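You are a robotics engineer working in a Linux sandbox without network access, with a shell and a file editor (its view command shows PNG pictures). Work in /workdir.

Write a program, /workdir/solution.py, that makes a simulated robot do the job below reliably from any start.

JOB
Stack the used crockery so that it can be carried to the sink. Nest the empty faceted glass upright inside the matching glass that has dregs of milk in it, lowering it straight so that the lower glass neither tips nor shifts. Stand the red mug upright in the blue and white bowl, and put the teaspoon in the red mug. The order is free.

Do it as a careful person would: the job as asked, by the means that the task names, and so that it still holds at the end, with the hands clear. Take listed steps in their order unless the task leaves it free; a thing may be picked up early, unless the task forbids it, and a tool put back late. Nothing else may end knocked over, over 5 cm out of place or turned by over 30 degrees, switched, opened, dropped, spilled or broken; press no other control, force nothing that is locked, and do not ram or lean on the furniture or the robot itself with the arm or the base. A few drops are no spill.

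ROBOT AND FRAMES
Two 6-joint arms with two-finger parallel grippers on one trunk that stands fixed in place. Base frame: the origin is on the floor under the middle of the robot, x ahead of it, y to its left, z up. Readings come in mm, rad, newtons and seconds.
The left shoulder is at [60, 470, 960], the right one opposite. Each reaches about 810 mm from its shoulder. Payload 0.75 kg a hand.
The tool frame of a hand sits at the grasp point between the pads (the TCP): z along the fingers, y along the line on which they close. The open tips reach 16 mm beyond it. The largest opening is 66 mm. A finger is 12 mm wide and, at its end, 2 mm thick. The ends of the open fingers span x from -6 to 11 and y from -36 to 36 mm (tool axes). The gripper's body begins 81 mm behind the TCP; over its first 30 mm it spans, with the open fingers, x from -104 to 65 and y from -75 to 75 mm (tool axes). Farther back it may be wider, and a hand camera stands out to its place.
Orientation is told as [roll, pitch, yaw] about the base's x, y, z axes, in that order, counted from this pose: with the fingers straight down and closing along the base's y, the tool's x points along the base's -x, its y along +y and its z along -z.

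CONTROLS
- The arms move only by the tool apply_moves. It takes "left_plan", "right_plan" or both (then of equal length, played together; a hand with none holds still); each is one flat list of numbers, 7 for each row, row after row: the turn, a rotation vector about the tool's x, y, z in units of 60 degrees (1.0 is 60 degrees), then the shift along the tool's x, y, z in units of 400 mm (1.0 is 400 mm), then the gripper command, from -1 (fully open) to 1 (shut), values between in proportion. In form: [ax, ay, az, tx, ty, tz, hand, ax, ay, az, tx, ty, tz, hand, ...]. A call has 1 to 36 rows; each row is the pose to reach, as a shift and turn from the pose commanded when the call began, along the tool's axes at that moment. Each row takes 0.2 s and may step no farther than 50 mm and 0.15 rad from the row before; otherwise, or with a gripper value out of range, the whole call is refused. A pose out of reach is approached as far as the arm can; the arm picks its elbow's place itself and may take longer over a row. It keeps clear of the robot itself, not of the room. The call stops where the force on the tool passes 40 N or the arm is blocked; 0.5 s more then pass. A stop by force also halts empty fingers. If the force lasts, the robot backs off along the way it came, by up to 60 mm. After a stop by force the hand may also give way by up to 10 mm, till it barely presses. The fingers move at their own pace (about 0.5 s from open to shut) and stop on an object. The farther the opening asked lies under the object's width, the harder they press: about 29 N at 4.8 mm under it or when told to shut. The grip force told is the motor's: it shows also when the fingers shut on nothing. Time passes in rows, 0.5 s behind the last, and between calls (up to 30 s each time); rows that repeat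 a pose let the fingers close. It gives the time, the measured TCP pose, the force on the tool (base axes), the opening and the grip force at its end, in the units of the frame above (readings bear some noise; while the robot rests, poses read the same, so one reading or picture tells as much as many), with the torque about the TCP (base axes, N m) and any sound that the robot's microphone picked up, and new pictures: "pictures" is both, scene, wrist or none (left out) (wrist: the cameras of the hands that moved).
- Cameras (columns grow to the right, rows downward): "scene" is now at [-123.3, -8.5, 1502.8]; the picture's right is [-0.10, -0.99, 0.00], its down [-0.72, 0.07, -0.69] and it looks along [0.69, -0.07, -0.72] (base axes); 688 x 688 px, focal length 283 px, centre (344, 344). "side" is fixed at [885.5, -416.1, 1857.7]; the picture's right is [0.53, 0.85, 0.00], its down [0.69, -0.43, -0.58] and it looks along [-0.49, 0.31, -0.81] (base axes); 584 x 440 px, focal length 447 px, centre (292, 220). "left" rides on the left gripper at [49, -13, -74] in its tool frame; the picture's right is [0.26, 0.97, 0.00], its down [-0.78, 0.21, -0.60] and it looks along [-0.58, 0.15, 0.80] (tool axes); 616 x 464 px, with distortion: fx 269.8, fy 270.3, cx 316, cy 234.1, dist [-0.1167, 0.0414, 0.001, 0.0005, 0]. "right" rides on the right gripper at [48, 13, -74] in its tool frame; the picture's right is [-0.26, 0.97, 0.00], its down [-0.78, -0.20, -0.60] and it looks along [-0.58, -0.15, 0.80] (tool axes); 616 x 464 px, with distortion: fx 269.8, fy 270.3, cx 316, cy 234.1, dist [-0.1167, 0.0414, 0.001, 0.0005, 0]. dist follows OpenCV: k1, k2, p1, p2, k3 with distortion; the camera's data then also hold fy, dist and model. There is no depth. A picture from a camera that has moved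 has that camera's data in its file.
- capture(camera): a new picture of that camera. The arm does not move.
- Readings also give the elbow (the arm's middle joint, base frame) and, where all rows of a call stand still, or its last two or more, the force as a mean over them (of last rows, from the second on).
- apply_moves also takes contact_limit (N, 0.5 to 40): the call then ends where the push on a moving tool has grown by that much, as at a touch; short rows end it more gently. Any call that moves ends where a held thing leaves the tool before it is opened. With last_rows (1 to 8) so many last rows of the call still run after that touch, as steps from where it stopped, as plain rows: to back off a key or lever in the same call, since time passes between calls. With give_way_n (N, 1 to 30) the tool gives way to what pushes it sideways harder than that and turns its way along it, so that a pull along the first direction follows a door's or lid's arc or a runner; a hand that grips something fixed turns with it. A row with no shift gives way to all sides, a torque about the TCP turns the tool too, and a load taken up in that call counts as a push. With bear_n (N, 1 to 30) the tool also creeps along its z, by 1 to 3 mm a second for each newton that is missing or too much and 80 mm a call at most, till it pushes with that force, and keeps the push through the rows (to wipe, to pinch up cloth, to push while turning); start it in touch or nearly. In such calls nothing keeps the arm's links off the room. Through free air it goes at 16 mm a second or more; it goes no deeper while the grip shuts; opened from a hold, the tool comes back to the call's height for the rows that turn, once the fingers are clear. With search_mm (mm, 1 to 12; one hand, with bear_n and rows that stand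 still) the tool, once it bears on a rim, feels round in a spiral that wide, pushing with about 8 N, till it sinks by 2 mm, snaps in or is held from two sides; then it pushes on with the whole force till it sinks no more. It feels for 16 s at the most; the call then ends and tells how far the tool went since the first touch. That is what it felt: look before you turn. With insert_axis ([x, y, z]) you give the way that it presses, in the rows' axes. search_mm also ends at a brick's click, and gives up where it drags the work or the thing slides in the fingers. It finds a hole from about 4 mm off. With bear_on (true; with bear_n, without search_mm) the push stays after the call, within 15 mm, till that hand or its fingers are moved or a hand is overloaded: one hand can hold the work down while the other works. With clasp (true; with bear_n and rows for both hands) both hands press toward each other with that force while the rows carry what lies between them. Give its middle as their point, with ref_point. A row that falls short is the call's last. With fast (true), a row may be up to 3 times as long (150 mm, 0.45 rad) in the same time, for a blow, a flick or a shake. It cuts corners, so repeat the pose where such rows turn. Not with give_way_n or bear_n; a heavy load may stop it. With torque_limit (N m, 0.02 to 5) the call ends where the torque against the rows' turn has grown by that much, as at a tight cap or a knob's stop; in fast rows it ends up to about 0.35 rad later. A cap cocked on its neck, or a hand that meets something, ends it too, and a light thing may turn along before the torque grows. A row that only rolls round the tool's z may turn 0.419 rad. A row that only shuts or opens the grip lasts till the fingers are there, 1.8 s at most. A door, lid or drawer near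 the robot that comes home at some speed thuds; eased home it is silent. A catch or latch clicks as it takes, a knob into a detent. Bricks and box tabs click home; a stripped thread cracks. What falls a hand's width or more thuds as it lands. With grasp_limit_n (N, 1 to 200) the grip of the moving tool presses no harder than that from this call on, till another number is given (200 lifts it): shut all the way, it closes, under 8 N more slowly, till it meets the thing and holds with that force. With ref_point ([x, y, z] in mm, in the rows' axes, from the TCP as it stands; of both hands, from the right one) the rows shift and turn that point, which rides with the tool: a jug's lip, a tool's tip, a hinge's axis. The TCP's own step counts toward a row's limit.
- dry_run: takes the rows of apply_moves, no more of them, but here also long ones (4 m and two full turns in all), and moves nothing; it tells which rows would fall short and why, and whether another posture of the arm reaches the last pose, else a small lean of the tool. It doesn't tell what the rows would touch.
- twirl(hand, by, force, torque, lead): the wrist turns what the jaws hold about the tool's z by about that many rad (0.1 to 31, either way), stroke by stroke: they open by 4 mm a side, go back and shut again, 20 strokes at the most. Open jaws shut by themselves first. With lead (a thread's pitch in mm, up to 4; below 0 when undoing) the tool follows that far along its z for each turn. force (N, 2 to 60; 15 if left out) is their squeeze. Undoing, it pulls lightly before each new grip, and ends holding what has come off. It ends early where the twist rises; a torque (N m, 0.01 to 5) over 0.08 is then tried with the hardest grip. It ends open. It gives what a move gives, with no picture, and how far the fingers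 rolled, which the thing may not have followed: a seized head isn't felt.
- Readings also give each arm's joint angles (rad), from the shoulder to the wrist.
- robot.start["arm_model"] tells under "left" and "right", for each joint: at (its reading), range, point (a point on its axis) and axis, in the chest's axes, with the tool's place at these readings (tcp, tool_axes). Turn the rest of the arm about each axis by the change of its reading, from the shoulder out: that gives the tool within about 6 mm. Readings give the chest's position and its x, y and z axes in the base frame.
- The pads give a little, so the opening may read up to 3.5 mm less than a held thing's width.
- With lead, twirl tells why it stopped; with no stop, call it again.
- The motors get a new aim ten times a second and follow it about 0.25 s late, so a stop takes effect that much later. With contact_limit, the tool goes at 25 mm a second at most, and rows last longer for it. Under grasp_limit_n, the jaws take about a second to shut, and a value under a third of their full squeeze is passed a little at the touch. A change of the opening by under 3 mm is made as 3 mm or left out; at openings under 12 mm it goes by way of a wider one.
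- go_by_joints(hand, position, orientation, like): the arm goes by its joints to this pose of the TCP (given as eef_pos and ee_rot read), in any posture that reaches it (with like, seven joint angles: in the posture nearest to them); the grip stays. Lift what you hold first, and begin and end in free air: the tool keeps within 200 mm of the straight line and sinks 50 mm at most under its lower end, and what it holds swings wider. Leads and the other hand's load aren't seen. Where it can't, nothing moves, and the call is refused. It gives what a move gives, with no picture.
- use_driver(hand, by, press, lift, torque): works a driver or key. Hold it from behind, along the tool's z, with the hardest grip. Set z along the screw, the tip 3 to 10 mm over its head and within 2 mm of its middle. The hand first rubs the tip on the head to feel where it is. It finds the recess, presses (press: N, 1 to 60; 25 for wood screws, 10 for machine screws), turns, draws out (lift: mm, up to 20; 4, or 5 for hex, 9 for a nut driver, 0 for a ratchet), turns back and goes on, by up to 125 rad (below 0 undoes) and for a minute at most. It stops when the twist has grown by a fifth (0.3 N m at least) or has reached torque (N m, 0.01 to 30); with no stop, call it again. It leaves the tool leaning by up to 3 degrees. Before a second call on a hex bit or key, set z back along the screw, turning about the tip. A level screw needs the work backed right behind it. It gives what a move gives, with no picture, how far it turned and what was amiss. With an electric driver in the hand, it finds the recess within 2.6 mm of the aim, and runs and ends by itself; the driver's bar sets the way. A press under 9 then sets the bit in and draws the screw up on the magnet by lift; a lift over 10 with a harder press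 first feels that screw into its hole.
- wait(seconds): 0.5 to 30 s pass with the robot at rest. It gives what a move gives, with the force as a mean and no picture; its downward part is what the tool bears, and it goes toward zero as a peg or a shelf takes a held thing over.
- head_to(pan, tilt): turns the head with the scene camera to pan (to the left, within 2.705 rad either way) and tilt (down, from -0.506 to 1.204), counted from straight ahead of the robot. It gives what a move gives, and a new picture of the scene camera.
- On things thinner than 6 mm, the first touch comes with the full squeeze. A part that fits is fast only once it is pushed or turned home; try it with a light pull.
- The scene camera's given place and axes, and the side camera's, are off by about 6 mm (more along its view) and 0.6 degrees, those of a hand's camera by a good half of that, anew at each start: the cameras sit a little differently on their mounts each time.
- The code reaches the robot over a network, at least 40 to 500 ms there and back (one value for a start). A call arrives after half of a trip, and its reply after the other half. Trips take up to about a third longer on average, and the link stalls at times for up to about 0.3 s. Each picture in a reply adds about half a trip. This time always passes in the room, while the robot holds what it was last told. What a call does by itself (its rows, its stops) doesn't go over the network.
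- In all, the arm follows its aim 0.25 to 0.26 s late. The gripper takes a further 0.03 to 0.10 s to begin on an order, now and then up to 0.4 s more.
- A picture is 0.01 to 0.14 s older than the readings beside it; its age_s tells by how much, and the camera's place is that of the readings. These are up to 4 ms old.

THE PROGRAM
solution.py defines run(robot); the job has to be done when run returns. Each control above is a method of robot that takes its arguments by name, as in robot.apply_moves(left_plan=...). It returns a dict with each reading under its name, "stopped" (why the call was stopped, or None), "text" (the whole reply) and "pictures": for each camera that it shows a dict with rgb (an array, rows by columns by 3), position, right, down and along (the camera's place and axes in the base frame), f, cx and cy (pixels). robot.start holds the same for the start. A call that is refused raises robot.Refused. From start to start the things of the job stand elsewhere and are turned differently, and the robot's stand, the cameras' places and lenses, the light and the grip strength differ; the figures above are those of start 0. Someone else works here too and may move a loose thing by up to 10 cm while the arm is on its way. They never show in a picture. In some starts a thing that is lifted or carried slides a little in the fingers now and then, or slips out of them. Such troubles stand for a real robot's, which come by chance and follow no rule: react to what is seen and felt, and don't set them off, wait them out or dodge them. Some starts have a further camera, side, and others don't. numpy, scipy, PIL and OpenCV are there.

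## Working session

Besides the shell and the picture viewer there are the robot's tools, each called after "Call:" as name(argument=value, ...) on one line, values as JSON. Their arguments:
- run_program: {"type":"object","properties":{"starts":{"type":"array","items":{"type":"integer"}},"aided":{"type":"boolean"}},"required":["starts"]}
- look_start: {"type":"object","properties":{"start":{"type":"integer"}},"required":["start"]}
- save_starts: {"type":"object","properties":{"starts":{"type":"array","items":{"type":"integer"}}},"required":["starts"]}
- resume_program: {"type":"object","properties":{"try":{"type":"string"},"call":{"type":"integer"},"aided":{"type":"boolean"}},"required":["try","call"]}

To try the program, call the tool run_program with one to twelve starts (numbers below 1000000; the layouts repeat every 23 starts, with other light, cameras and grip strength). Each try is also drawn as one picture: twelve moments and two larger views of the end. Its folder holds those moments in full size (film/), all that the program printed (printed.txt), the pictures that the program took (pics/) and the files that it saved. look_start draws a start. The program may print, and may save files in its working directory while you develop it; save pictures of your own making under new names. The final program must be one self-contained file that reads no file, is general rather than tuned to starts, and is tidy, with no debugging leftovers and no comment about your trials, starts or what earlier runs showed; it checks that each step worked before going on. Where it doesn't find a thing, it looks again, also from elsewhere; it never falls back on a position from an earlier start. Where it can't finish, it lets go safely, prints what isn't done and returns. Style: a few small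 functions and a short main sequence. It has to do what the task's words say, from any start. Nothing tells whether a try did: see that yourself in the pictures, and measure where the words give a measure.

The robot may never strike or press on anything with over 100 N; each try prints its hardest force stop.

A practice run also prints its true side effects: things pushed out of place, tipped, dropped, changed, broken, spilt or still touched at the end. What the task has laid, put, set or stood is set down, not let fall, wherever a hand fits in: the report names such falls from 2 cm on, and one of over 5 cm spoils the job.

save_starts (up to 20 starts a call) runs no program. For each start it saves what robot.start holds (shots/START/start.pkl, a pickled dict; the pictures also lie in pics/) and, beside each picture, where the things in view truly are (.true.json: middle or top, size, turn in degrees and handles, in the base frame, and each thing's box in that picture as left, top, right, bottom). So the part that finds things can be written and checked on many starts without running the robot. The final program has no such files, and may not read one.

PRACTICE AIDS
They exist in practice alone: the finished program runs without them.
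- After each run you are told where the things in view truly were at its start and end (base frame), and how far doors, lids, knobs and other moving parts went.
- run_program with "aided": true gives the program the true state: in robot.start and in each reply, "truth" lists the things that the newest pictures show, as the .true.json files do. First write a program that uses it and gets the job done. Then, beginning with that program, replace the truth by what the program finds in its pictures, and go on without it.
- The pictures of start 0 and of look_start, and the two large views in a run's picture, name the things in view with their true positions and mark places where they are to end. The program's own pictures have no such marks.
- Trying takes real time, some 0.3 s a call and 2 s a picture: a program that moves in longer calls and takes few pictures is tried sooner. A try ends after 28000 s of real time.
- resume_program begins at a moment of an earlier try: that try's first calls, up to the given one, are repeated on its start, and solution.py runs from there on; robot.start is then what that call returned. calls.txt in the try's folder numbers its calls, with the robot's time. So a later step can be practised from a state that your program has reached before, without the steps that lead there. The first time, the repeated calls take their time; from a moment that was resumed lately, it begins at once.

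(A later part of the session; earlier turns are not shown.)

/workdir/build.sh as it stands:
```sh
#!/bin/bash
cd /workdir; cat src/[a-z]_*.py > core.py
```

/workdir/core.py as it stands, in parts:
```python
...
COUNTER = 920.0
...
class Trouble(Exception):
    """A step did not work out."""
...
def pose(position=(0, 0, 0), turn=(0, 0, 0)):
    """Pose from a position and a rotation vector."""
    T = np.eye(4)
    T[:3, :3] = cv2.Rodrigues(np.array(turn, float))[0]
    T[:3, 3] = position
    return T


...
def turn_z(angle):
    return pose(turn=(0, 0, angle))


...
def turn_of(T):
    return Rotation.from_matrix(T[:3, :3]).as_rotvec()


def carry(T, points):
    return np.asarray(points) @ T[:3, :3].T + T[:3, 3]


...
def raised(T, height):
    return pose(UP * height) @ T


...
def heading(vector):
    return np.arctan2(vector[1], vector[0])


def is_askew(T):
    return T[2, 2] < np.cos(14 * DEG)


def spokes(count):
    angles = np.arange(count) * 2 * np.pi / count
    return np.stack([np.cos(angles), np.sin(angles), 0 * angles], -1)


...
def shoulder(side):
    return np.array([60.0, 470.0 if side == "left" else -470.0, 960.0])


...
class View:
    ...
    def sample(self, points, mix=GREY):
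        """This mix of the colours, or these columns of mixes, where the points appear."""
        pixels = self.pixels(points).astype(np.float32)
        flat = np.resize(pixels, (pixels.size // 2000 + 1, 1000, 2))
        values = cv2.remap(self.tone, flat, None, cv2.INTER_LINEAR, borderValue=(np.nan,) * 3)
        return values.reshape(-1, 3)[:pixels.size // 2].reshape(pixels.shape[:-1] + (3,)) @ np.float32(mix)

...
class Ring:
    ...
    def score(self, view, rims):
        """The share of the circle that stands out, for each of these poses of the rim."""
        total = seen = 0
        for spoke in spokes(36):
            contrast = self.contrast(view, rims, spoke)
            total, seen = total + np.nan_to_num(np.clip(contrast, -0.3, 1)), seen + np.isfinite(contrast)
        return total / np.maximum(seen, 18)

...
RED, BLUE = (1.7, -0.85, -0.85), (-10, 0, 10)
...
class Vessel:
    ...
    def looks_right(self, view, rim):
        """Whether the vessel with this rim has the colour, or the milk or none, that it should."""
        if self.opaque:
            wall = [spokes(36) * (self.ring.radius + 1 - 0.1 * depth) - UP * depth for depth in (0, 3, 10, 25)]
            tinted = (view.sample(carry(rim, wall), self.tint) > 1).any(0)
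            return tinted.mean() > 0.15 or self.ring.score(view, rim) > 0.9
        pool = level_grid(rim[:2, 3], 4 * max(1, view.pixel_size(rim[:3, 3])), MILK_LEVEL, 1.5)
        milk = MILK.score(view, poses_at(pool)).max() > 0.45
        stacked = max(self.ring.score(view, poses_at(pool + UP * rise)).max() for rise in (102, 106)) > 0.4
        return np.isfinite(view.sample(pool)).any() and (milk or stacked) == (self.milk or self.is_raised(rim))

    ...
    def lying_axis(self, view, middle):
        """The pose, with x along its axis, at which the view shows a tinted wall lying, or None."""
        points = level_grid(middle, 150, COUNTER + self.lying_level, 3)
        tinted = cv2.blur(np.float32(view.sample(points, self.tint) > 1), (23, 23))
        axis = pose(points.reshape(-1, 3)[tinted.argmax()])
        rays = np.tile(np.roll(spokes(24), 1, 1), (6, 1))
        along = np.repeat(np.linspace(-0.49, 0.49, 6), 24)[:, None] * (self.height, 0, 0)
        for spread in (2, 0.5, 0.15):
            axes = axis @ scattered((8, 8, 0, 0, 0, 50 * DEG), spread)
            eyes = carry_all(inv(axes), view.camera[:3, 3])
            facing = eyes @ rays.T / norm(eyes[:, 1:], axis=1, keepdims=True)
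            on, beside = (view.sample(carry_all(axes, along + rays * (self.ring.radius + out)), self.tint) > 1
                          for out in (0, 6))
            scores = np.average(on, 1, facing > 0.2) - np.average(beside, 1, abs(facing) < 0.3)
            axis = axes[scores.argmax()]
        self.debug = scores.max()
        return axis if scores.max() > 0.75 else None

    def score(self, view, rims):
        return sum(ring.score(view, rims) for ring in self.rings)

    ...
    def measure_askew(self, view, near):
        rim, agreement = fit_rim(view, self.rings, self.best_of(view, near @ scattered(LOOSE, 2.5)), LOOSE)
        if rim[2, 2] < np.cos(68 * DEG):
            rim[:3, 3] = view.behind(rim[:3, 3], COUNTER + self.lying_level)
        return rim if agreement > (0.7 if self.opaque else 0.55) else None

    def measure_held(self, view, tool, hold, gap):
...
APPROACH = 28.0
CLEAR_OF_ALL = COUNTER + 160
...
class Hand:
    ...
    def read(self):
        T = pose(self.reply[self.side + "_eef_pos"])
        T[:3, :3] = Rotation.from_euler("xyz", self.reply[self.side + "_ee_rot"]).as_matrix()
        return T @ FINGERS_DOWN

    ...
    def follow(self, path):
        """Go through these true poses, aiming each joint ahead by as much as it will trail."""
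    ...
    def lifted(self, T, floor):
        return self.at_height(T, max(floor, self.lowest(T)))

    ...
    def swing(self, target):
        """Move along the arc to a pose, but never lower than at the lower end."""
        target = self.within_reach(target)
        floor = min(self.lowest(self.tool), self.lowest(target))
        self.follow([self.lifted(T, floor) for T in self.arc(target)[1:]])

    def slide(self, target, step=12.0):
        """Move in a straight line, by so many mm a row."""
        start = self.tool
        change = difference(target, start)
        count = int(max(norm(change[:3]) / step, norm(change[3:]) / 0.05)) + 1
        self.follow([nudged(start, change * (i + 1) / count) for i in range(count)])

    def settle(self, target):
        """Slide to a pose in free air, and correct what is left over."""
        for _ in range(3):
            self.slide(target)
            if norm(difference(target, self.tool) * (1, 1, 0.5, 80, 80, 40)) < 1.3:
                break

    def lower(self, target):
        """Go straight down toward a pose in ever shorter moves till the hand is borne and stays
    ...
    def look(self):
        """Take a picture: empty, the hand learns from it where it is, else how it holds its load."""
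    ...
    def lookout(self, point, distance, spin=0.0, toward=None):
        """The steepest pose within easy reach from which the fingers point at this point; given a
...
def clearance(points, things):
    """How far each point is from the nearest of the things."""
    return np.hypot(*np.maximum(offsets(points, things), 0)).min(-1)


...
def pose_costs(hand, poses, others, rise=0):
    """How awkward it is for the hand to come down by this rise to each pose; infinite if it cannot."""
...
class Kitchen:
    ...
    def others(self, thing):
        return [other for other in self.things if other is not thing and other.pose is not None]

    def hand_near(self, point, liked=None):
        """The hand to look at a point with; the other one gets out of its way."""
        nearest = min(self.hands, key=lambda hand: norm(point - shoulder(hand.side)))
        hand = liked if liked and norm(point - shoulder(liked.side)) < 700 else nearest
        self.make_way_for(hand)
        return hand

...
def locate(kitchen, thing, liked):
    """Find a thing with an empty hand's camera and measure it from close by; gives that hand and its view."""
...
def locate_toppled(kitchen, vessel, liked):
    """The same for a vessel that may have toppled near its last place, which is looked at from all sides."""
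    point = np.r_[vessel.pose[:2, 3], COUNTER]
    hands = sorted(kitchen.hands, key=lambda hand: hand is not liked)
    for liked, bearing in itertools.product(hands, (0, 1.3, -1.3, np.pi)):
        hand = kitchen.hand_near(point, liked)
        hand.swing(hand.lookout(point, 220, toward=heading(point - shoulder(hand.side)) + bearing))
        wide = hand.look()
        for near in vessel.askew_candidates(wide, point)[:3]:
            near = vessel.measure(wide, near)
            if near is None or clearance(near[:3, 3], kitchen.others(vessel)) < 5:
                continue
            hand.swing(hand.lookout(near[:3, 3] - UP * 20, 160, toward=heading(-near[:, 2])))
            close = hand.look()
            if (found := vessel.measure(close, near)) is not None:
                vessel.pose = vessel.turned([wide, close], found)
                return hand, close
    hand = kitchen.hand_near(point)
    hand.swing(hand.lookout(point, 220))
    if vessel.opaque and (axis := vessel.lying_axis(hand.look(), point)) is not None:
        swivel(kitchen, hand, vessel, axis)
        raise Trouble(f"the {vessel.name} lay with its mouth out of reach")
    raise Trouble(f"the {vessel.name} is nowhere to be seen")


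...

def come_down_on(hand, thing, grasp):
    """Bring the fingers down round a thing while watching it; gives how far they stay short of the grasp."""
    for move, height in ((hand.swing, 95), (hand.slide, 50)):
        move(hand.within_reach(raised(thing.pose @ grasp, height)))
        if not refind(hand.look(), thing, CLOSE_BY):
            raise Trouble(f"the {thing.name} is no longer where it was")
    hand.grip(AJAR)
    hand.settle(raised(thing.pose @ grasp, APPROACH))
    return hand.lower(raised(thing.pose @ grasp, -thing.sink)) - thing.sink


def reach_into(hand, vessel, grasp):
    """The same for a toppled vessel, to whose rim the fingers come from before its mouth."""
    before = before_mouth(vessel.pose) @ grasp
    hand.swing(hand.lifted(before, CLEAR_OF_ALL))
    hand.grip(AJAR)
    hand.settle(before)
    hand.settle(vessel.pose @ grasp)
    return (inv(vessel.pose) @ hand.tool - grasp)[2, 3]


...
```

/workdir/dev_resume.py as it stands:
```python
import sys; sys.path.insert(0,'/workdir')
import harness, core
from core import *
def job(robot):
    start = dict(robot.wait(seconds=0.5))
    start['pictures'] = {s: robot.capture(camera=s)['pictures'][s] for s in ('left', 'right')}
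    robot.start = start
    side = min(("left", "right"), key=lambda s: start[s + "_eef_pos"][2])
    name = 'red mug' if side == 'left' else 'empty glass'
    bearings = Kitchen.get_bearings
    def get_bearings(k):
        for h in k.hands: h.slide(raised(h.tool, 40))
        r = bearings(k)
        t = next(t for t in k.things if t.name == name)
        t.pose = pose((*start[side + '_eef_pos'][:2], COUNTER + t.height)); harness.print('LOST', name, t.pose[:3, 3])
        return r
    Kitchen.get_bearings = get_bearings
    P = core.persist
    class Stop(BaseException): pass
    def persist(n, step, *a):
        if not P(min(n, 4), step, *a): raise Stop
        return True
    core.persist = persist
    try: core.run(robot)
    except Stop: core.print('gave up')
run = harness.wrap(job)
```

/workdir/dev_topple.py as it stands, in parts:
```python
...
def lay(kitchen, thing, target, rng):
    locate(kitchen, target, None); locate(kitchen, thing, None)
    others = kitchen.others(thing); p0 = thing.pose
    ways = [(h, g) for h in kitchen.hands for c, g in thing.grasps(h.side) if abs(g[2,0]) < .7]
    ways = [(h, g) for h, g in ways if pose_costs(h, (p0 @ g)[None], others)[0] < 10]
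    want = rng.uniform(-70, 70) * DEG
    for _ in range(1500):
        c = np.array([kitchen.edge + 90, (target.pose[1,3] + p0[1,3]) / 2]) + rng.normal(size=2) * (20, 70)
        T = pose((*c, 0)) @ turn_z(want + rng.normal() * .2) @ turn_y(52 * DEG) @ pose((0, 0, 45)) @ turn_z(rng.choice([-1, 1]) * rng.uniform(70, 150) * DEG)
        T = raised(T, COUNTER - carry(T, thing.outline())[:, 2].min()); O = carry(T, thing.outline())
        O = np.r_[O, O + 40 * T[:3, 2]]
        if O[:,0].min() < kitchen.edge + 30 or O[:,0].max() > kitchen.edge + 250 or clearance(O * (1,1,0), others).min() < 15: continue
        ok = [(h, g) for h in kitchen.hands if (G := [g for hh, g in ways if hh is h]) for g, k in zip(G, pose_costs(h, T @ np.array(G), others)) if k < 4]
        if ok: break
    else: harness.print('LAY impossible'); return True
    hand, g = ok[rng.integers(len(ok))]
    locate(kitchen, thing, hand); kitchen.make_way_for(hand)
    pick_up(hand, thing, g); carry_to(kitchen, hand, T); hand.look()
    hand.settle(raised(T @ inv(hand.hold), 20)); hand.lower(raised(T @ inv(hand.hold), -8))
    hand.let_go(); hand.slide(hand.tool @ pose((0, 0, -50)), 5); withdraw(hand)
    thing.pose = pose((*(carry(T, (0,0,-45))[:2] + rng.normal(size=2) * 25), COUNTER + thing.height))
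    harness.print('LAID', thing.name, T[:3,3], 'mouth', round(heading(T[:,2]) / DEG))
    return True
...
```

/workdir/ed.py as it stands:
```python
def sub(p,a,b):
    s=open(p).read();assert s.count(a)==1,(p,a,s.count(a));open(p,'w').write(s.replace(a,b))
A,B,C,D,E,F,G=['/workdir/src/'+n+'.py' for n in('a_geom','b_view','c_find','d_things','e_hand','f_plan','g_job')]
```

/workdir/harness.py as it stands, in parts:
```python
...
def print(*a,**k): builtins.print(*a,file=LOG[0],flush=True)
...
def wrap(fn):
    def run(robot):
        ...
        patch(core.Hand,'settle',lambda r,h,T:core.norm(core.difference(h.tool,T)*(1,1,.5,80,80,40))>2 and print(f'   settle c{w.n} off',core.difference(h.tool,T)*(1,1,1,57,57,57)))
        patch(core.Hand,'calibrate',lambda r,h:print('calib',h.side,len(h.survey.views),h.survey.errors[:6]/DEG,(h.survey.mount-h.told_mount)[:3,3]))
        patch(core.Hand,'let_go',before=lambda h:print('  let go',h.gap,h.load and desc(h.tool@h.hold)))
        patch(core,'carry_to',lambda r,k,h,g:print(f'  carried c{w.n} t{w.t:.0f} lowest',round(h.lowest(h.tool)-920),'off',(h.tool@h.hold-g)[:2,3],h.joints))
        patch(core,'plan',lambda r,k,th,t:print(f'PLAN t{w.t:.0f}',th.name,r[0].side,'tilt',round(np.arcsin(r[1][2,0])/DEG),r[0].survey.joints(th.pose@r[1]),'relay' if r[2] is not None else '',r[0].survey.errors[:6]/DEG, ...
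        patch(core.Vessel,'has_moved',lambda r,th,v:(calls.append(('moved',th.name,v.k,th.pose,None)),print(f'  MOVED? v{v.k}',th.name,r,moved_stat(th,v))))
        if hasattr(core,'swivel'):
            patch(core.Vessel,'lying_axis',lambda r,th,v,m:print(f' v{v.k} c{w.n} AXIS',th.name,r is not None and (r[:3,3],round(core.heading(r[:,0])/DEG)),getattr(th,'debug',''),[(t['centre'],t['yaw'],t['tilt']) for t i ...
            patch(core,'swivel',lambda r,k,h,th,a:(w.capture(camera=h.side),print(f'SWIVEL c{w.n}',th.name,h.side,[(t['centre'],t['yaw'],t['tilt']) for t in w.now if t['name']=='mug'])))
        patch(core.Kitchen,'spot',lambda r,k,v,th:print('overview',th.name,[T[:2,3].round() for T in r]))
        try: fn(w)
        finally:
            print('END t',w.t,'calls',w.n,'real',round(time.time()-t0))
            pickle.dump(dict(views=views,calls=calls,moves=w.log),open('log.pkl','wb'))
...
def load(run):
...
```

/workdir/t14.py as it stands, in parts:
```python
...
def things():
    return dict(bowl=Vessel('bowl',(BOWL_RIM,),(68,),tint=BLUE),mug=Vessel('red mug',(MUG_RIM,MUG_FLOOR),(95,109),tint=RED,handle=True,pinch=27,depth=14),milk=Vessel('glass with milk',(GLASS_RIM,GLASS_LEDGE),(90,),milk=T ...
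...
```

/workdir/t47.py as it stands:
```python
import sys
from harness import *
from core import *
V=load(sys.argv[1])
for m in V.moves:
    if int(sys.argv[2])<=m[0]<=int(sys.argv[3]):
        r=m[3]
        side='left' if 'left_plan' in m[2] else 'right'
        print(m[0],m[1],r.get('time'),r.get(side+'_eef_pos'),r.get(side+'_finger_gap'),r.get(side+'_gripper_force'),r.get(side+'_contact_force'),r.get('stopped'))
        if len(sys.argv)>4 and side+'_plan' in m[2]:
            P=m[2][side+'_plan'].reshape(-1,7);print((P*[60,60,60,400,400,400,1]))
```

```bash
cd /workdir && python3 - <<'E'
from ed import *
sub(D,'''            tinted = (view.sample(carry(rim, wall), self.tint) > 1).any(0)
            return tinted.mean() > 0.15 or self.ring.score(view, rim) > 0.9
''','''            least = 0.7 if self.ring.score(view, rim) > 0.9 else 1
            return (view.sample(carry(rim, wall), self.tint) > least).any(0).mean() > 0.15
''')
sub(D,'''        return rim if agreement > (0.7 if self.opaque else 0.55) else None
''','''        lip = carry(rim, spokes(36) * (self.ring.radius - 2))
        is_base = self.opaque and (view.sample(lip, self.tint) > 1).mean() > 0.5
        return rim if agreement > (0.7 if self.opaque else 0.55) and not is_base else None
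''')
sub(D,'''        self.debug = scores.max()
        return axis if scores.max() > 0.75 else None
''','''        return axis if scores.max() > 0.6 else None
''')
s=open(G).read()
a=s.index("    hand = kitchen.hand_near(point)\n    hand.swing(hand.lookout(point, 220))");b=s.index("def come_down_on")
s=s[:a]+'''    if vessel.opaque and (axis := vessel.lying_axis(wide, point)) is not None:
        swivel(kitchen, vessel, axis)
        raise Trouble(f"the {vessel.name} lay with its mouth out of reach")
    raise Trouble(f"the {vessel.name} is nowhere to be seen")


def swivel(kitchen, vessel, axis):
    """Turn the far end of a lying vessel toward the robot, with the open fingers astride it."""
    middle, along = axis[:3, 3], heading(axis[:, 0])
    hand = kitchen.hand_near(middle)
    steep = hand.lookout(middle, 30)
    aside = np.arctan(np.tan(along - heading(middle - shoulder(hand.side) / 2)))
    half_turn = np.copysign(np.pi, aside)
    spins = (heading(steep[:, 0]) - along) % half_turn - np.linspace(0, 1.1 * half_turn - aside, 35)
    way = pose(middle, turn_of(steep)) @ [turn_z(spin) @ pose((-3.5, 0, -30)) for spin in spins.clip(-2.9, 2.9)]
    if np.isinf(pose_costs(hand, way, kitchen.others(vessel))).any():
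        raise Trouble(f"there is no room to turn the {vessel.name}")
    hand.swing(hand.lifted(way[0], CLEAR_OF_ALL))
    hand.settle(raised(way[0], 35))
    if hand.lower(way[0]) < 15:
        hand.follow(raised(way, -10))
    hand.slide(hand.lifted(hand.tool, CLEAR_OF_ALL))
    vessel.pose = pose((*middle[:2], COUNTER + vessel.height))


'''+s[b:]
s=s.replace('''    if vessel.opaque and (axis := vessel.lying_axis(wide, point)) is not None:
''','''    hand = kitchen.hand_near(point)
    hand.swing(hand.lookout(point, 220))
    if vessel.opaque and (axis := vessel.lying_axis(hand.look(), point)) is not None:
''')
open(G,'w').write(s)
sub('harness.py',"lambda r,k,h,th,a:(w.capture(camera=h.side),print(f'SWIVEL c{w.n}',th.name,h.side,","lambda r,k,th,a:(w.capture(camera=k.hand_near(a[:3,3]).side),print(f'SWIVEL c{w.n}',th.name,")
sub('dev_topple.py',"    locate(kitchen, target, None); locate(kitchen, thing, None)\n","    locate(kitchen, target, None); locate(kitchen, thing, None); locate(kitchen, kitchen.things[4], None); locate(kitchen, kitchen.things[3], None)\n")
sub('dev_topple.py',"T = pose((*c, 0)) @ turn_z(want + rng.normal() * .2)","T = pose((*c, 0)) @ turn_z(want + rng.normal() * (.2 + _ / 2000))")
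sub('dev_topple.py',"clearance(O * (1,1,0), others).min() < 15","clearance(O * (1,1,0), others).min() < 5")
sub('dev_topple.py',"rng.normal(size=2) * (20, 70)","rng.normal(size=2) * (35, 90)")
E
./build.sh; cat > t77.py <<'E'
import glob,warnings;warnings.simplefilter('ignore')
from harness import *
from core import *
for run in [r.split('/')[1] for a in sys.argv[1:] for r in sorted(glob.glob(f'runs/{a}*/log.pkl'))]:
    V=load(run);o=[]
    for kind,name,k,near,R in V.calls:
        if kind=='measure' and R is not None and name=='red mug' and is_askew(R) and R[2,2]<.5:
            o.append(f"{k}:{(V[k].sample(carry(R,spokes(36)*36.3),RED)>1).mean():.2f}")
    if o: print(run,*o)
E
python3 t77.py 020 021 024 027 032 033; cp dev_topple.py solution.py
```

```text
020_start1 111:0.00 112:0.00 132:0.00 133:0.00 134:0.00 135:0.00
020_start12 69:0.11 70:0.00 71:0.00 72:0.00
020_start5 95:0.00 96:0.00 116:0.06 117:0.03 137:0.00 138:0.00 139:0.00 140:0.00
020_start9 53:0.00
021_start1 54:0.11 55:0.00
021_start12 69:0.19 70:0.00
021_start16 93:0.03 94:0.00
021_start3 72:0.00 73:0.00
021_start5 74:0.00 75:0.06
021_start9 52:0.14 53:0.00
024_start92 205:0.00
032_start210 26:0.47 26:0.00 32:0.47 36:0.42 58:0.44 60:0.00 61:0.00
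033_start12 35:0.19 35:0.00 35:0.00 42:0.00 42:0.00 42:0.00 72:0.25 73:0.00
033_start20 40:0.42 98:0.44 136:0.44 164:0.50 168:0.44 170:0.47 171:0.58
```

Call:
run_program(starts=[4,20,2,9,16,6], aided=true)

```text
start 4: the program ran to its end; ended at 255 s after 119 calls; force stops 0; side effects: none; picture: runs/034_start4/film.png
truly, at the start (base frame, mm): faceted glass middle [348.0, -135.0, 965.0], turned -56.0 degrees; faceted glass middle [443.0, -378.0, 965.0], turned 24.0 degrees; mug middle [399.0, 5.0, 967.0], turned -72.0 degrees; cereal bowl middle [403.0, 349.0, 954.0], turned 119.0 degrees; teaspoon middle [298.0, 128.0, 927.0], turned -99.0 degrees; black probe middle [545.0, 478.0, 926.0], turned -90.0 degrees; red probe middle [570.0, 478.0, 926.0], turned -90.0 degrees; hob screw middle [590.0, -460.0, 928.0], turned -90.0 degrees; hob screw middle [586.0, -550.0, 923.0], turned -87.0 degrees; hob screw middle [612.0, -518.0, 923.0], turned 47.0 degrees; plug fuse middle [619.0, 455.0, 923.0], turned -82.0 degrees; black test lead middle [584.0, 635.0, 923.0]; red test lead middle [608.0, 595.0, 923.0]; blanking cap middle [620.0, -330.0, 944.0], turned -90.0 degrees; gas union middle [620.0, -330.0, 935.0], turned -90.0 degrees; insulating tape middle [600.0, -680.0, 929.0], turned -90.0 degrees
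truly, at the end (base frame, mm): faceted glass middle [348.0, -135.0, 965.0], turned -56.0 degrees; faceted glass middle [443.0, -378.0, 965.0], turned 24.0 degrees; mug middle [406.0, 336.0, 980.0], turned -78.0 degrees; cereal bowl middle [403.0, 349.0, 954.0], turned 118.0 degrees; teaspoon middle [298.0, 128.0, 927.0], turned -99.0 degrees; black probe middle [545.0, 478.0, 926.0], turned -90.0 degrees; red probe middle [570.0, 478.0, 926.0], turned -90.0 degrees; hob screw middle [590.0, -460.0, 928.0], turned -90.0 degrees; hob screw middle [586.0, -550.0, 923.0], turned -87.0 degrees; plug fuse middle [619.0, 455.0, 923.0], turned -82.0 degrees; hob screw middle [612.0, -518.0, 923.0], turned 47.0 degrees; black test lead middle [584.0, 635.0, 923.0]; red test lead middle [608.0, 595.0, 923.0]; blanking cap middle [620.0, -330.0, 944.0], turned -90.0 degrees; gas union middle [620.0, -330.0, 935.0], turned -90.0 degrees; spanner middle [595.0, 265.0, 923.0], turned -42.0 degrees
c58 Trouble: the red mug does not show in the hand.

start 20: the program ran to its end; ended at 1278 s after 381 calls; force stops 1, the hardest at 40 N; side effects: none; picture: runs/034_start20/film.png
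truly, at the start (base frame, mm): faceted glass middle [351.0, -197.0, 965.0], turned -139.0 degrees; faceted glass middle [471.0, -397.0, 965.0], turned 24.0 degrees; mug middle [441.0, 113.0, 967.0], turned 89.0 degrees; cereal bowl middle [392.0, 280.0, 954.0], turned 170.0 degrees; teaspoon middle [344.0, 8.0, 927.0], turned 107.0 degrees; black probe middle [545.0, 378.0, 926.0], turned -90.0 degrees; red probe middle [570.0, 378.0, 926.0], turned -90.0 degrees; black test lead middle [584.0, 535.0, 923.0]; red test lead middle [608.0, 495.0, 923.0]; plug fuse middle [619.0, 355.0, 923.0], turned -82.0 degrees; cross-head screwdriver middle [550.0, -220.0, 934.0], turned 86.0 degrees; plug fuse middle [664.0, 380.0, 923.0], turned -82.0 degrees
truly, at the end (base frame, mm): faceted glass middle [351.0, -197.0, 965.0], turned -139.0 degrees; faceted glass middle [471.0, -397.0, 965.0], turned 24.0 degrees; mug middle [397.0, 292.0, 979.0], turned 69.0 degrees; cereal bowl middle [393.0, 279.0, 954.0], turned 171.0 degrees; teaspoon middle [344.0, 8.0, 927.0], turned 107.0 degrees; black probe middle [545.0, 378.0, 926.0], turned -90.0 degrees; red probe middle [570.0, 378.0, 926.0], turned -90.0 degrees; black test lead middle [584.0, 535.0, 923.0]; red test lead middle [608.0, 495.0, 923.0]; hob screw middle [590.0, -560.0, 928.0], turned -90.0 degrees; blanking cap middle [620.0, -430.0, 944.0], turned -90.0 degrees; cross-head screwdriver middle [550.0, -220.0, 934.0], turned 86.0 degrees; gas union middle [620.0, -430.0, 935.0], turned -90.0 degrees; plug fuse middle [619.0, 355.0, 923.0], turned -82.0 degrees; hob screw middle [586.0, -650.0, 923.0], turned -87.0 degrees; hob screw middle [612.0, -618.0, 923.0], turned 47.0 degrees
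truly, parts that move: multimeter dial turns from -90 (shut) to 90 (open) degrees: 0 at the start, 0 to 0 on the way, 0 at the end
c240 Trouble: the red mug lay with its mouth out of reach.
c296 Trouble: the left arm stopped in row 4 (left hand): the force on the tool passed its limit at 40 N (the readings are from after the stop); the commanded pose is now the measured one.

start 2: the program ran to its end; ended at 208 s after 95 calls; force stops 0; side effects: none; picture: runs/034_start2/film.png
truly, at the start (base frame, mm): faceted glass middle [485.0, -198.0, 965.0], turned -20.0 degrees; faceted glass middle [435.0, -442.0, 965.0], turned 76.0 degrees; mug middle [422.0, 134.0, 967.0], turned 160.0 degrees; cereal bowl middle [436.0, 358.0, 954.0], turned -169.0 degrees; teaspoon middle [409.0, -57.0, 927.0], turned -55.0 degrees; black probe middle [645.0, 428.0, 926.0], turned -90.0 degrees; red probe middle [670.0, 428.0, 926.0], turned -90.0 degrees
truly, at the end (base frame, mm): faceted glass middle [485.0, -198.0, 965.0], turned -20.0 degrees; faceted glass middle [435.0, -442.0, 965.0], turned 76.0 degrees; mug middle [429.0, 352.0, 980.0], turned -148.0 degrees; cereal bowl middle [440.0, 358.0, 954.0], turned -170.0 degrees; teaspoon middle [409.0, -57.0, 927.0], turned -55.0 degrees; black probe middle [645.0, 428.0, 926.0], turned -90.0 degrees
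truly, parts that move: multimeter dial turns from -90 (shut) to 90 (open) degrees: 0 at the start, 0 to 0 on the way, 0 at the end
c41 Trouble: the red mug is no longer where it was.

start 9: the program ran to its end; ended at 468 s after 168 calls; force stops 0; side effects: none; picture: runs/034_start9/film.png
truly, at the start (base frame, mm): faceted glass middle [372.0, -105.0, 965.0], turned 6.0 degrees; faceted glass middle [521.0, -297.0, 965.0], turned -107.0 degrees; mug middle [490.0, 38.0, 967.0], turned 33.0 degrees; cereal bowl middle [398.0, 284.0, 954.0], turned 83.0 degrees; teaspoon middle [368.0, 77.0, 927.0], turned -91.0 degrees; black probe middle [595.0, 478.0, 926.0], turned -90.0 degrees; red probe middle [620.0, 478.0, 926.0], turned -90.0 degrees; hob screw middle [640.0, -460.0, 928.0], turned -90.0 degrees; hob screw middle [636.0, -550.0, 923.0], turned -87.0 degrees; hob screw middle [662.0, -518.0, 923.0], turned 47.0 degrees; plug fuse middle [669.0, 455.0, 923.0], turned -82.0 degrees; black test lead middle [634.0, 635.0, 923.0]; red test lead middle [658.0, 595.0, 923.0]; blanking cap middle [670.0, -330.0, 944.0], turned -90.0 degrees
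truly, at the end (base frame, mm): faceted glass middle [372.0, -105.0, 965.0], turned 6.0 degrees; faceted glass middle [521.0, -297.0, 965.0], turned -107.0 degrees; mug middle [410.0, 280.0, 981.0], turned -24.0 degrees; cereal bowl middle [398.0, 284.0, 954.0], turned 82.0 degrees; teaspoon middle [368.0, 77.0, 927.0], turned -91.0 degrees; black probe middle [595.0, 478.0, 926.0], turned -90.0 degrees; red probe middle [620.0, 478.0, 926.0], turned -90.0 degrees; hob screw middle [640.0, -460.0, 928.0], turned -90.0 degrees; hob screw middle [636.0, -550.0, 923.0], turned -87.0 degrees
truly, parts that move: tool drawer slides from 0 (shut) to 420 (open) mm: 0 at the start, 0 to 0 on the way, 0 at the end; multimeter dial turns from -90 (shut) to 90 (open) degrees: 0 at the start, 0 to 0 on the way, 0 at the end

start 16: the program ran to its end; ended at 367 s after 157 calls; force stops 0; side effects: none; picture: runs/034_start16/film.png
truly, at the start (base frame, mm): faceted glass middle [480.0, -164.0, 965.0], turned 57.0 degrees; faceted glass middle [588.0, -373.0, 965.0], turned -5.0 degrees; mug middle [488.0, 113.0, 967.0], turned 4.0 degrees; cereal bowl middle [455.0, 281.0, 954.0], turned -153.0 degrees; teaspoon middle [359.0, 71.0, 927.0], turned 121.0 degrees; black probe middle [595.0, 428.0, 926.0], turned -90.0 degrees; red probe middle [620.0, 428.0, 926.0], turned -90.0 degrees; hob screw middle [640.0, -510.0, 928.0], turned -90.0 degrees; black test lead middle [634.0, 585.0, 923.0]; hob screw middle [636.0, -600.0, 923.0], turned -87.0 degrees; red test lead middle [658.0, 545.0, 923.0]; blanking cap middle [670.0, -380.0, 944.0], turned -90.0 degrees; hob screw middle [662.0, -568.0, 923.0], turned 47.0 degrees; plug fuse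 middle [669.0, 405.0, 923.0], turned -82.0 degrees; gas union middle [670.0, -380.0, 935.0], turned -90.0 degrees; cross-head screwdriver middle [600.0, -170.0, 934.0], turned 86.0 degrees
truly, at the end (base frame, mm): faceted glass middle [480.0, -164.0, 965.0], turned 57.0 degrees; faceted glass middle [588.0, -373.0, 965.0], turned -5.0 degrees; mug middle [467.0, 278.0, 981.0], turned -22.0 degrees; cereal bowl middle [455.0, 281.0, 954.0], turned -154.0 degrees; teaspoon middle [359.0, 71.0, 927.0], turned 121.0 degrees; black probe middle [595.0, 428.0, 926.0], turned -90.0 degrees; red probe middle [620.0, 428.0, 926.0], turned -90.0 degrees; hob screw middle [640.0, -510.0, 928.0], turned -90.0 degrees; black test lead middle [634.0, 585.0, 923.0]
truly, parts that move: multimeter dial turns from -90 (shut) to 90 (open) degrees: 0 at the start, 0 to 0 on the way, 0 at the end; tool drawer slides from 0 (shut) to 420 (open) mm: 0 at the start, 0 to 0 on the way, 0 at the end

start 6: the program ran to its end; ended at 288 s after 118 calls; force stops 0; side effects: none; picture: runs/034_start6/film.png
truly, at the start (base frame, mm): faceted glass middle [423.0, -198.0, 965.0], turned -37.0 degrees; faceted glass middle [426.0, -442.0, 965.0], turned -19.0 degrees; mug middle [470.0, 80.0, 967.0], turned -60.0 degrees; cereal bowl middle [412.0, 274.0, 954.0], turned -21.0 degrees; teaspoon middle [380.0, 80.0, 927.0], turned -90.0 degrees; black probe middle [595.0, 428.0, 926.0], turned -90.0 degrees; red probe middle [620.0, 428.0, 926.0], turned -90.0 degrees; hob screw middle [640.0, -510.0, 928.0], turned -90.0 degrees; black test lead middle [634.0, 585.0, 923.0]; hob screw middle [636.0, -600.0, 923.0], turned -87.0 degrees; red test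 lead middle [658.0, 545.0, 923.0]; blanking cap middle [670.0, -380.0, 944.0], turned -90.0 degrees; hob screw middle [662.0, -568.0, 923.0], turned 47.0 degrees; plug fuse middle [669.0, 405.0, 923.0], turned -82.0 degrees; gas union middle [670.0, -380.0, 935.0], turned -90.0 degrees; cross-head screwdriver middle [600.0, -170.0, 934.0], turned 86.0 degrees
truly, at the end (base frame, mm): faceted glass middle [423.0, -198.0, 965.0], turned -37.0 degrees; faceted glass middle [426.0, -442.0, 965.0], turned -19.0 degrees; mug middle [416.0, 262.0, 980.0], turned -77.0 degrees; cereal bowl middle [412.0, 274.0, 954.0], turned -21.0 degrees; teaspoon middle [380.0, 80.0, 927.0], turned -90.0 degrees; black probe middle [595.0, 428.0, 926.0], turned -90.0 degrees; red probe middle [620.0, 428.0, 926.0], turned -90.0 degrees; hob screw middle [640.0, -510.0, 928.0], turned -90.0 degrees; black test lead middle [634.0, 585.0, 923.0]; hob screw middle [636.0, -600.0, 923.0], turned -87.0 degrees; red test lead middle [658.0, 545.0, 923.0]
truly, parts that move: multimeter dial turns from -90 (shut) to 90 (open) degrees: 0 at the start, 0 to 0 on the way, 0 at the end
c55 Trouble: the red mug does not show in the hand.
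```

```bash
cd /workdir && cp core_028.py solution.py; for r in runs/034*; do echo $r; sed -n '/LA[IY]/,$p' $r/log.txt | grep -E "LA[IY]|SWIVEL|AXIS|PLAN|Trouble|STOP|SOUND|NOT|IS_IN.*True" | sed 's/  */ /g; s/(\[8[0-9][0-9][^)]*)//' | cut -c1-110 | head -14; done
```

```text
runs/034_start16
LAID red mug [ 458.7 495. 1008.3] mouth 39
PLAN t304 red mug left tilt 10 [ 0.6 0.6 1.6 -1.3 1.9 2.8] [-1.5 0.4 -0.6 3.6 -1.4 -1. ] [-1.2 -0.5 0.6] 68
 IS_IN v44 red mug True 1.0 [ 456. 283.9 1029.3] yaw -20 tilt 0.9 [('facet', 480, -164, 965, 0), ('facet', 588
runs/034_start2
runs/034_start20
LAID red mug [ 444.9 123.8 1008.2] mouth -4
PLAN t470 red mug left tilt 20 [-1.1 0.4 1.8 1.5 1.4 -1.1] [-0.3 0.3 -0.5 0.7 0.4 -0.2] [-0. -0.4 -0.2] 61
 v79 c220 AXIS red mug (array([464. , 160.8, 959.3]), 3) [([462.0, 178.0, 951.0], 93.0, 89)]
SWIVEL c240 red mug [([461.0, 141.0, 951.0], -98.0, 89)]
Trouble: the red mug lay with its mouth out of reach.
PLAN t996 red mug left tilt 30 [-1.1 0.4 1.8 1.5 1.4 -0.9] [-0.3 0.3 -0.5 0.7 0.4 -0.2] [-0. -0.4 -0.1] 161
 STOP 296 stopped in row 4 (left hand): the force on the tool passed its limit at 40 N (the readings are from 
Trouble: the left arm stopped in row 4 (left hand): the force on the tool passed its limit at 40 N (the readin
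PLAN t1190 red mug left tilt 30 [-1.1 0.5 1.7 1.4 1.4 -0.8] [-0.3 0.3 -0.5 0.7 0.4 -0.2] [-0.1 -0.5 -0. ] 198
 IS_IN v124 red mug True 1.0 [ 389.1 271.2 1026.8] yaw 72 tilt 5.0 [('facet', 351, -197, 965, 0), ('facet', 47
runs/034_start4
runs/034_start6
runs/034_start9
LAID red mug [ 498.4 167.6 1008.6] mouth 23
PLAN t390 red mug left tilt 10 [-0.2 0.9 1. -1.4 1.8 2.5] [-2.2 0.4 -0.5 5.1 -2.8 -1.8] [-0.5 0. 1.2] 64
 IS_IN v46 red mug True 1.0 [ 402.2 286.5 1028.8] yaw -24 tilt 1.6 [('facet', 372, -105, 965, 0), ('facet', 52
```

```bash
cd /workdir && sed -n '/SWIVEL/,$p' runs/034_start20/log.txt | grep -vE "None|overview|bowl" | cut -c1-190 | head -24; python3 t47.py 034_start20 289 298 | cut -c1-130; grep -E "HELD" runs/034_start4/log.txt runs/034_start6/log.txt | cut -c1-190 | head -8
```

```text
SWIVEL c240 red mug [([461.0, 141.0, 951.0], -98.0, 89)]
Trouble: the red mug lay with its mouth out of reach.
  IS_IN v81 red mug False 0.42 [ 464.   160.8 1015. ] yaw 0 tilt 0.0 False
 v85 c255 red mug: a=0.94 [ 367.2 -198.8 1015. ] yaw 0 tilt 0.0 d [-0.4  0.4 -0. ] | err [ -96.4 -358.6   16.5] true yaw -98.0 tilt 89
 v86 c257 red mug: a=0.61 [ 236.3 -541.  1015. ] yaw -0 tilt 0.0 d [0.8 0.5 0. ] | err [-227.3 -700.8   16.5] true yaw -98.0 tilt 89
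 v87 c259 red mug: a=0.94 [ 363.5 -197.8 1015. ] yaw 0 tilt 0.0 d [ 0.5 -0.3  0. ] | err [-100.1 -357.6   16.5] true yaw -98.0 tilt 89
 v87 c259 red mug: a=0.83 [ 480.7 -395.6 1015. ] yaw -0 tilt 0.0 d [14.2 -7.6  0. ] | err [  17.1 -555.4   16.5] true yaw -98.0 tilt 89
 v88 c262 red mug: a=0.76 [ 349.1 -189.2 1015. ] yaw -0 tilt 0.0 d [-0.4  0.3 -0. ] | err [-114.5 -349.    16.5] true yaw -98.0 tilt 89
 v92 c271 red mug: a=0.90 [ 482. -399. 1015.] yaw -0 tilt 0.0 d [ 0. -0.  0.] | err [  18.4 -558.8   16.5] true yaw -98.0 tilt 89
 v93 c273 red mug: a=0.88 [ 366.8 -199.6 1015. ] yaw -0 tilt 0.0 d [ 0.3 -0.6 -0. ] | err [ -96.8 -359.4   16.5] true yaw -98.0 tilt 89
 v93 c273 red mug: a=0.78 [ 482.4 -396.4 1015. ] yaw -0 tilt 0.0 d [0.4 0.6 0. ] | err [  18.7 -556.2   16.5] true yaw -98.0 tilt 89
 v99 c287 red mug: a=0.94 [416.  162.9 959.3] yaw 175 tilt 88.5 d [-0.5 -0.9  0.3] | err [-47.7   3.1 -39.2] true yaw -98.0 tilt 89
 v100 c289 red mug: a=0.94 [416.5 162.9 959.3] yaw 176 tilt 88.8 d [ 0.6 -0.1  0. ] | err [-47.1   3.1 -39.2] true yaw -98.0 tilt 89
  located red mug [416.5 162.9 959.3] yaw -98 tilt 88.8 | err [-47.1   3.1 -39.2] true yaw -98.0 tilt 89
PLAN t996 red mug left tilt 30 [-1.1  0.4  1.8  1.5  1.4 -0.9]  [-0.3  0.3 -0.5  0.7  0.4 -0.2] [-0.  -0.4 -0.1] 161
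   settle c294 off [ 4.8 -3.6 15.3 -0.2 -2.9 -0.8]
   STOP 296 stopped in row 4 (left hand): the force on the tool passed its limit at 40 N (the readings are from after the stop); the commanded pose is now the measured one
Trouble: the left arm stopped in row 4 (left hand): the force on the tool passed its limit at 40 N (the readings are from after the stop); the commanded pose is now the measured one.
  IS_IN v102 red mug False 0.4 [416.5 162.9 959.3] yaw -98 tilt 88.8 False
 v107 c317 red mug: a=0.62 [ 234.5 -531.3 1036.7] yaw 0 tilt 5.7 d [-1.   8.7 21.7] | err [-249.8 -681.1   38.2] true yaw -97.0 tilt 89
 v108 c319 red mug: a=0.89 [ 363.4 -197.9 1015. ] yaw 0 tilt 0.0 d [ 0.4 -0.4  0. ] | err [-121.  -347.8   16.5] true yaw -97.0 tilt 89
 v108 c319 red mug: a=0.84 [ 480.4 -395.5 1015. ] yaw -0 tilt 0.0 d [13.9 -7.5  0. ] | err [  -3.9 -545.4   16.5] true yaw -97.0 tilt 89
 v109 c322 red mug: a=0.74 [ 348.  -189.3 1015. ] yaw 0 tilt 0.0 d [ 0.   0.2 -0. ] | err [-136.3 -339.2   16.5] true yaw -97.0 tilt 89
 v113 c331 red mug: a=0.92 [ 482.2 -399.  1015. ] yaw 0 tilt 0.0 d [ 0.2 -0.   0. ] | err [  -2.2 -548.9   16.5] true yaw -97.0 tilt 89
289 capture None None None None None None
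290 apply_moves 1003.1 [402.8, 175.5, 1083.2] 66.0 0.0 [-0.2, 3.4, 3.6] None
291 apply_moves 1004.8 [402.9, 175.4, 1083.3] 28.1 0.0 [2.0, -1.1, 4.0] None
292 apply_moves 1007.8 [406.7, 174.1, 1011.8] 25.3 0.0 [-3.6, 0.6, 16.5] None
293 apply_moves 1009.6 [407.1, 174.1, 1010.5] 23.5 0.0 [1.5, -0.8, 22.0] None
294 apply_moves 1011.4 [406.9, 173.8, 1010.0] 22.1 0.1 [6.1, -7.8, 27.4] None
295 apply_moves 1013.3 [423.8, 166.1, 1010.2] 22.8 0.1 [-18.4, 15.0, 29.4] None
296 apply_moves 1015.1 [426.7, 165.2, 1012.5] 24.6 0.1 [3.3, -4.4, -1.5] stopped in row 4 (left hand): the force on the tool passe
297 apply_moves 1016.8 [426.7, 165.5, 1012.6] 27.6 0.1 [1.8, -5.5, 1.9] None
298 apply_moves 1019.4 [425.5, 167.0, 1040.4] 28.3 0.1 [2.1, -0.9, -8.6] None
runs/034_start4/log.txt: v18 c55 HELD red mug: a=0.73 [ 397.7   20.5 1025.2] yaw -72 tilt 3.1 hold [ -3.8 -39.4  -6.9] chg [-0.2 -1.1  2.9 -0.6 -3.   0.4] | err [ 5.9 -6.5 -1.3] true yaw -71
runs/034_start4/log.txt: v19 c58 HELD red mug: a=0.28 None  | err [ 35.4   2.5 -25.7] true yaw -106.0 tilt 50
runs/034_start4/log.txt: v26 c95 HELD red mug: a=0.99 [ 390.6   27.9 1023.6] yaw -69 tilt 2.9 hold [  6.6 -34.5 -12.2] chg [ 0.9  3.8 -2.5  2.8 -0.1  1. ] | err [ 0.1 -1.   0.1] true yaw -70
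runs/034_start4/log.txt: v27 c97 HELD red mug: a=1.00 [ 400.7  354.9 1125.3] yaw -75 tilt 0.3 hold [  6.8 -34.8 -11.6] chg [ 0.3 -0.3  0.6 -0.2 -0.4 -0.1] | err [-0.7 -1.6  1.8] true yaw -76
runs/034_start6/log.txt: v18 c53 HELD red mug: a=0.80 [ 454.8   97.9 1031.6] yaw -59 tilt 5.3 hold [-4.1 37.1 -6.7] chg [-1.6 -1.2 -2.1 -1.2 -5.3  0.1] | err [-3.4 -1.4  3.1] true yaw -59.0 
runs/034_start6/log.txt: v19 c55 HELD red mug: a=0.27 None  | err [ 36.6   1.7 -12.5] true yaw 78.0 tilt 53
runs/034_start6/log.txt: v26 c94 HELD red mug: a=1.00 [ 460.7   97.3 1023.1] yaw -64 tilt 1.3 hold [  5.3 -37.2  -7.1] chg [-0.4  1.1  3.  -1.3  0.4  0.1] | err [-1.3 -0.9  0.6] true yaw -65
runs/034_start6/log.txt: v27 c96 HELD red mug: a=1.00 [ 406.2  279.9 1124. ] yaw -75 tilt 0.2 hold [  5.4 -37.3  -7.2] chg [ 0.1 -0.1 -0.1 -0.5 -0.  -0. ] | err [-3.2 -0.6 -0.5] true yaw -76
```

```bash
cd /workdir && python3 - <<'E'
from ed import *
sub(D,'''        lip = carry(rim, spokes(36) * (self.ring.radius - 2))
        is_base = self.opaque and (view.sample(lip, self.tint) > 1).mean() > 0.5
''','''        lip, within = view.sample(carry(rim, [spokes(36) * self.ring.radius * share for share in (0.95, 0.5)]))
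        is_base = self.opaque and (lip < within - 0.3).mean() > 0.45
''')
sub(G,'''    hand.settle(before)
    hand.settle(vessel.pose @ grasp)
''','''    hand.settle(raised(before, APPROACH))
    if hand.lower(before) > 6:
        raise Trouble(f"something stands in the way to the {vessel.name}")
    hand.settle(vessel.pose @ grasp)
''')
s=open('t77.py').read()
s=s.replace('''o.append(f"{k}:{(V[k].sample(carry(R,spokes(36)*36.3),RED)>1).mean():.2f}")''','''lip,within=V[k].sample(carry(R,[spokes(36)*38.3*x for x in (.95,.5)]));o.append(f"{k}:{(lip<within-.3).mean():.2f}")''').replace(" and R[2,2]<.5"," and R[2,2]<.9")
open('t77.py','w').write(s)
E
./build.sh; python3 t77.py 020 021 024 027 032 033 034 | cut -c1-200
```

```text
020_start1 111:0.00 112:0.00 132:0.00 133:0.00 134:0.00 135:0.00
020_start12 69:0.00 70:0.00 71:0.00 72:0.00
020_start5 95:0.00 96:0.00 116:0.00 117:0.00 137:0.00 138:0.00 139:0.00 140:0.00
020_start9 53:0.03
021_start1 54:0.00 55:0.00
021_start12 69:0.00 70:0.00
021_start16 93:0.00 94:0.00
021_start3 72:0.08 73:0.08
021_start5 74:0.00 75:0.00
021_start9 52:0.14 53:0.00
024_start92 31:0.00 53:0.00 57:0.00 79:0.00 83:0.00 105:0.00 109:0.00 131:0.00 135:0.00 157:0.00 161:0.00 183:0.00 187:0.00 205:0.00 211:0.00 231:0.00 232:0.00 251:0.00 255:0.00 275:0.00 279:0.00 299:
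027_start92 32:0.00 33:0.11
032_start210 24:0.00 26:1.00 26:0.00 32:1.00 36:1.00 58:0.83 60:0.00 61:0.00
033_start12 27:0.00 35:0.00 35:0.00 35:0.00 42:0.00 42:0.00 42:0.00 72:0.00 73:0.00
033_start20 40:0.94 98:1.00 136:1.00 164:1.00 168:1.00 170:1.00 171:1.00
034_start16 40:0.00 41:0.00
034_start20 49:1.00 50:1.00 77:0.94 99:0.00 100:0.00 119:0.00 120:0.00
034_start9 41:0.00 41:0.00 43:0.00
```

```bash
cd /workdir; cp dev_resume.py solution.py
```

```text
(no output)
```

Call:
resume_program(try="018_start96", call=126, aided=true)

```text
start 96: the program ran to its end; ended at 923 s after 261 calls; force stops 0; side effects: none; picture: runs/035_start96/film.png
truly, at the start (base frame, mm): faceted glass middle [348.0, -135.0, 965.0], turned -56.0 degrees; faceted glass middle [443.0, -378.0, 965.0], turned 24.0 degrees; mug middle [399.0, 5.0, 967.0], turned -72.0 degrees; cereal bowl middle [403.0, 349.0, 954.0], turned 119.0 degrees; teaspoon middle [298.0, 128.0, 927.0], turned -99.0 degrees; black probe middle [545.0, 478.0, 926.0], turned -90.0 degrees; red probe middle [570.0, 478.0, 926.0], turned -90.0 degrees; hob screw middle [590.0, -460.0, 928.0], turned -90.0 degrees; hob screw middle [586.0, -550.0, 923.0], turned -87.0 degrees; hob screw middle [612.0, -518.0, 923.0], turned 47.0 degrees; plug fuse middle [619.0, 455.0, 923.0], turned -82.0 degrees; black test lead middle [584.0, 635.0, 923.0]; red test lead middle [608.0, 595.0, 923.0]; blanking cap middle [620.0, -330.0, 944.0], turned -90.0 degrees; gas union middle [620.0, -330.0, 935.0], turned -90.0 degrees; insulating tape middle [600.0, -680.0, 929.0], turned -90.0 degrees
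truly, at the end (base frame, mm): faceted glass middle [443.0, -378.0, 997.0], turned -97.0 degrees; faceted glass middle [443.0, -378.0, 965.0], turned 25.0 degrees; mug middle [403.0, 337.0, 981.0], turned -90.0 degrees; cereal bowl middle [403.0, 349.0, 954.0], turned 119.0 degrees; teaspoon middle [424.0, 354.0, 1004.0], turned -180.0 degrees; black probe middle [545.0, 478.0, 926.0], turned -90.0 degrees; red probe middle [570.0, 478.0, 926.0], turned -90.0 degrees; hob screw middle [590.0, -460.0, 928.0], turned -90.0 degrees; hob screw middle [586.0, -550.0, 923.0], turned -87.0 degrees; plug fuse middle [619.0, 455.0, 923.0], turned -82.0 degrees; hob screw middle [612.0, -518.0, 923.0], turned 47.0 degrees; black test lead middle [584.0, 635.0, 923.0]; red test lead middle [608.0, 595.0, 923.0]; blanking cap middle [620.0, -330.0, 944.0], turned -90.0 degrees; gas union middle [620.0, -330.0, 935.0], turned -90.0 degrees; spanner middle [595.0, 265.0, 923.0], turned -42.0 degrees
truly, parts that move: tool drawer slides from 0 (shut) to 420 (open) mm: 0 at the start, 0 to 0 on the way, 0 at the end; multimeter dial turns from -90 (shut) to 90 (open) degrees: 0 at the start, 0 to 0 on the way, 0 at the end
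c110 Trouble: the red mug lay with its mouth out of reach.
```

```bash
cd /workdir && sed -n '/LOST/,$p' runs/035_start96/log.txt | grep -E "SWIVEL|AXIS|PLAN|Trouble|STOP|SOUND|NOT|IS_IN.*True" | sed 's/  */ /g; s/(\[8[0-9][0-9][^)]*)//' | cut -c1-120 | head -14; cp dev_lay.py solution.py
```

```text
 IS_IN v7 empty glass True 0.92 [ 441.2 -380.8 1039.5] yaw 0 tilt 5.2 [('facet', 443, -378, 997, 1), ('facet', 443, -378
 v36 c93 AXIS red mug (array([412.8, 193. , 959.3]), 19) [([418.0, 179.0, 951.0], -69.0, 89)]
SWIVEL c110 red mug [([407.0, 205.0, 951.0], 86.0, 89)]
Trouble: the red mug lay with its mouth out of reach.
PLAN t735 red mug left tilt 20 [-1.2 0.1 2.2 1.6 1.1 -1.6] [ 1.7 -0.1 -0.1 -3.5 0.9 -2.7] [-0.7 0.1 0.5] 98
 IS_IN v61 red mug True 1.0 [ 401. 355.1 1029.5] yaw -92 tilt 0.6 [('facet', 443, -378, 997, 1), ('facet', 443, -378, 96
PLAN t832 teaspoon left tilt -35 [-0.7 0. 2.1 -0.7 0.8 1.6] [ 1.7 -0. -0.1 -3.5 0.9 -2.7] [-0.6 0.1 0.5] 112
 IS_IN v70 teaspoon True 0.97 [ 412. 355.8 1007.2] yaw 180 tilt 80.0 [('facet', 443, -378, 997, 1), ('facet', 443, -378,
```

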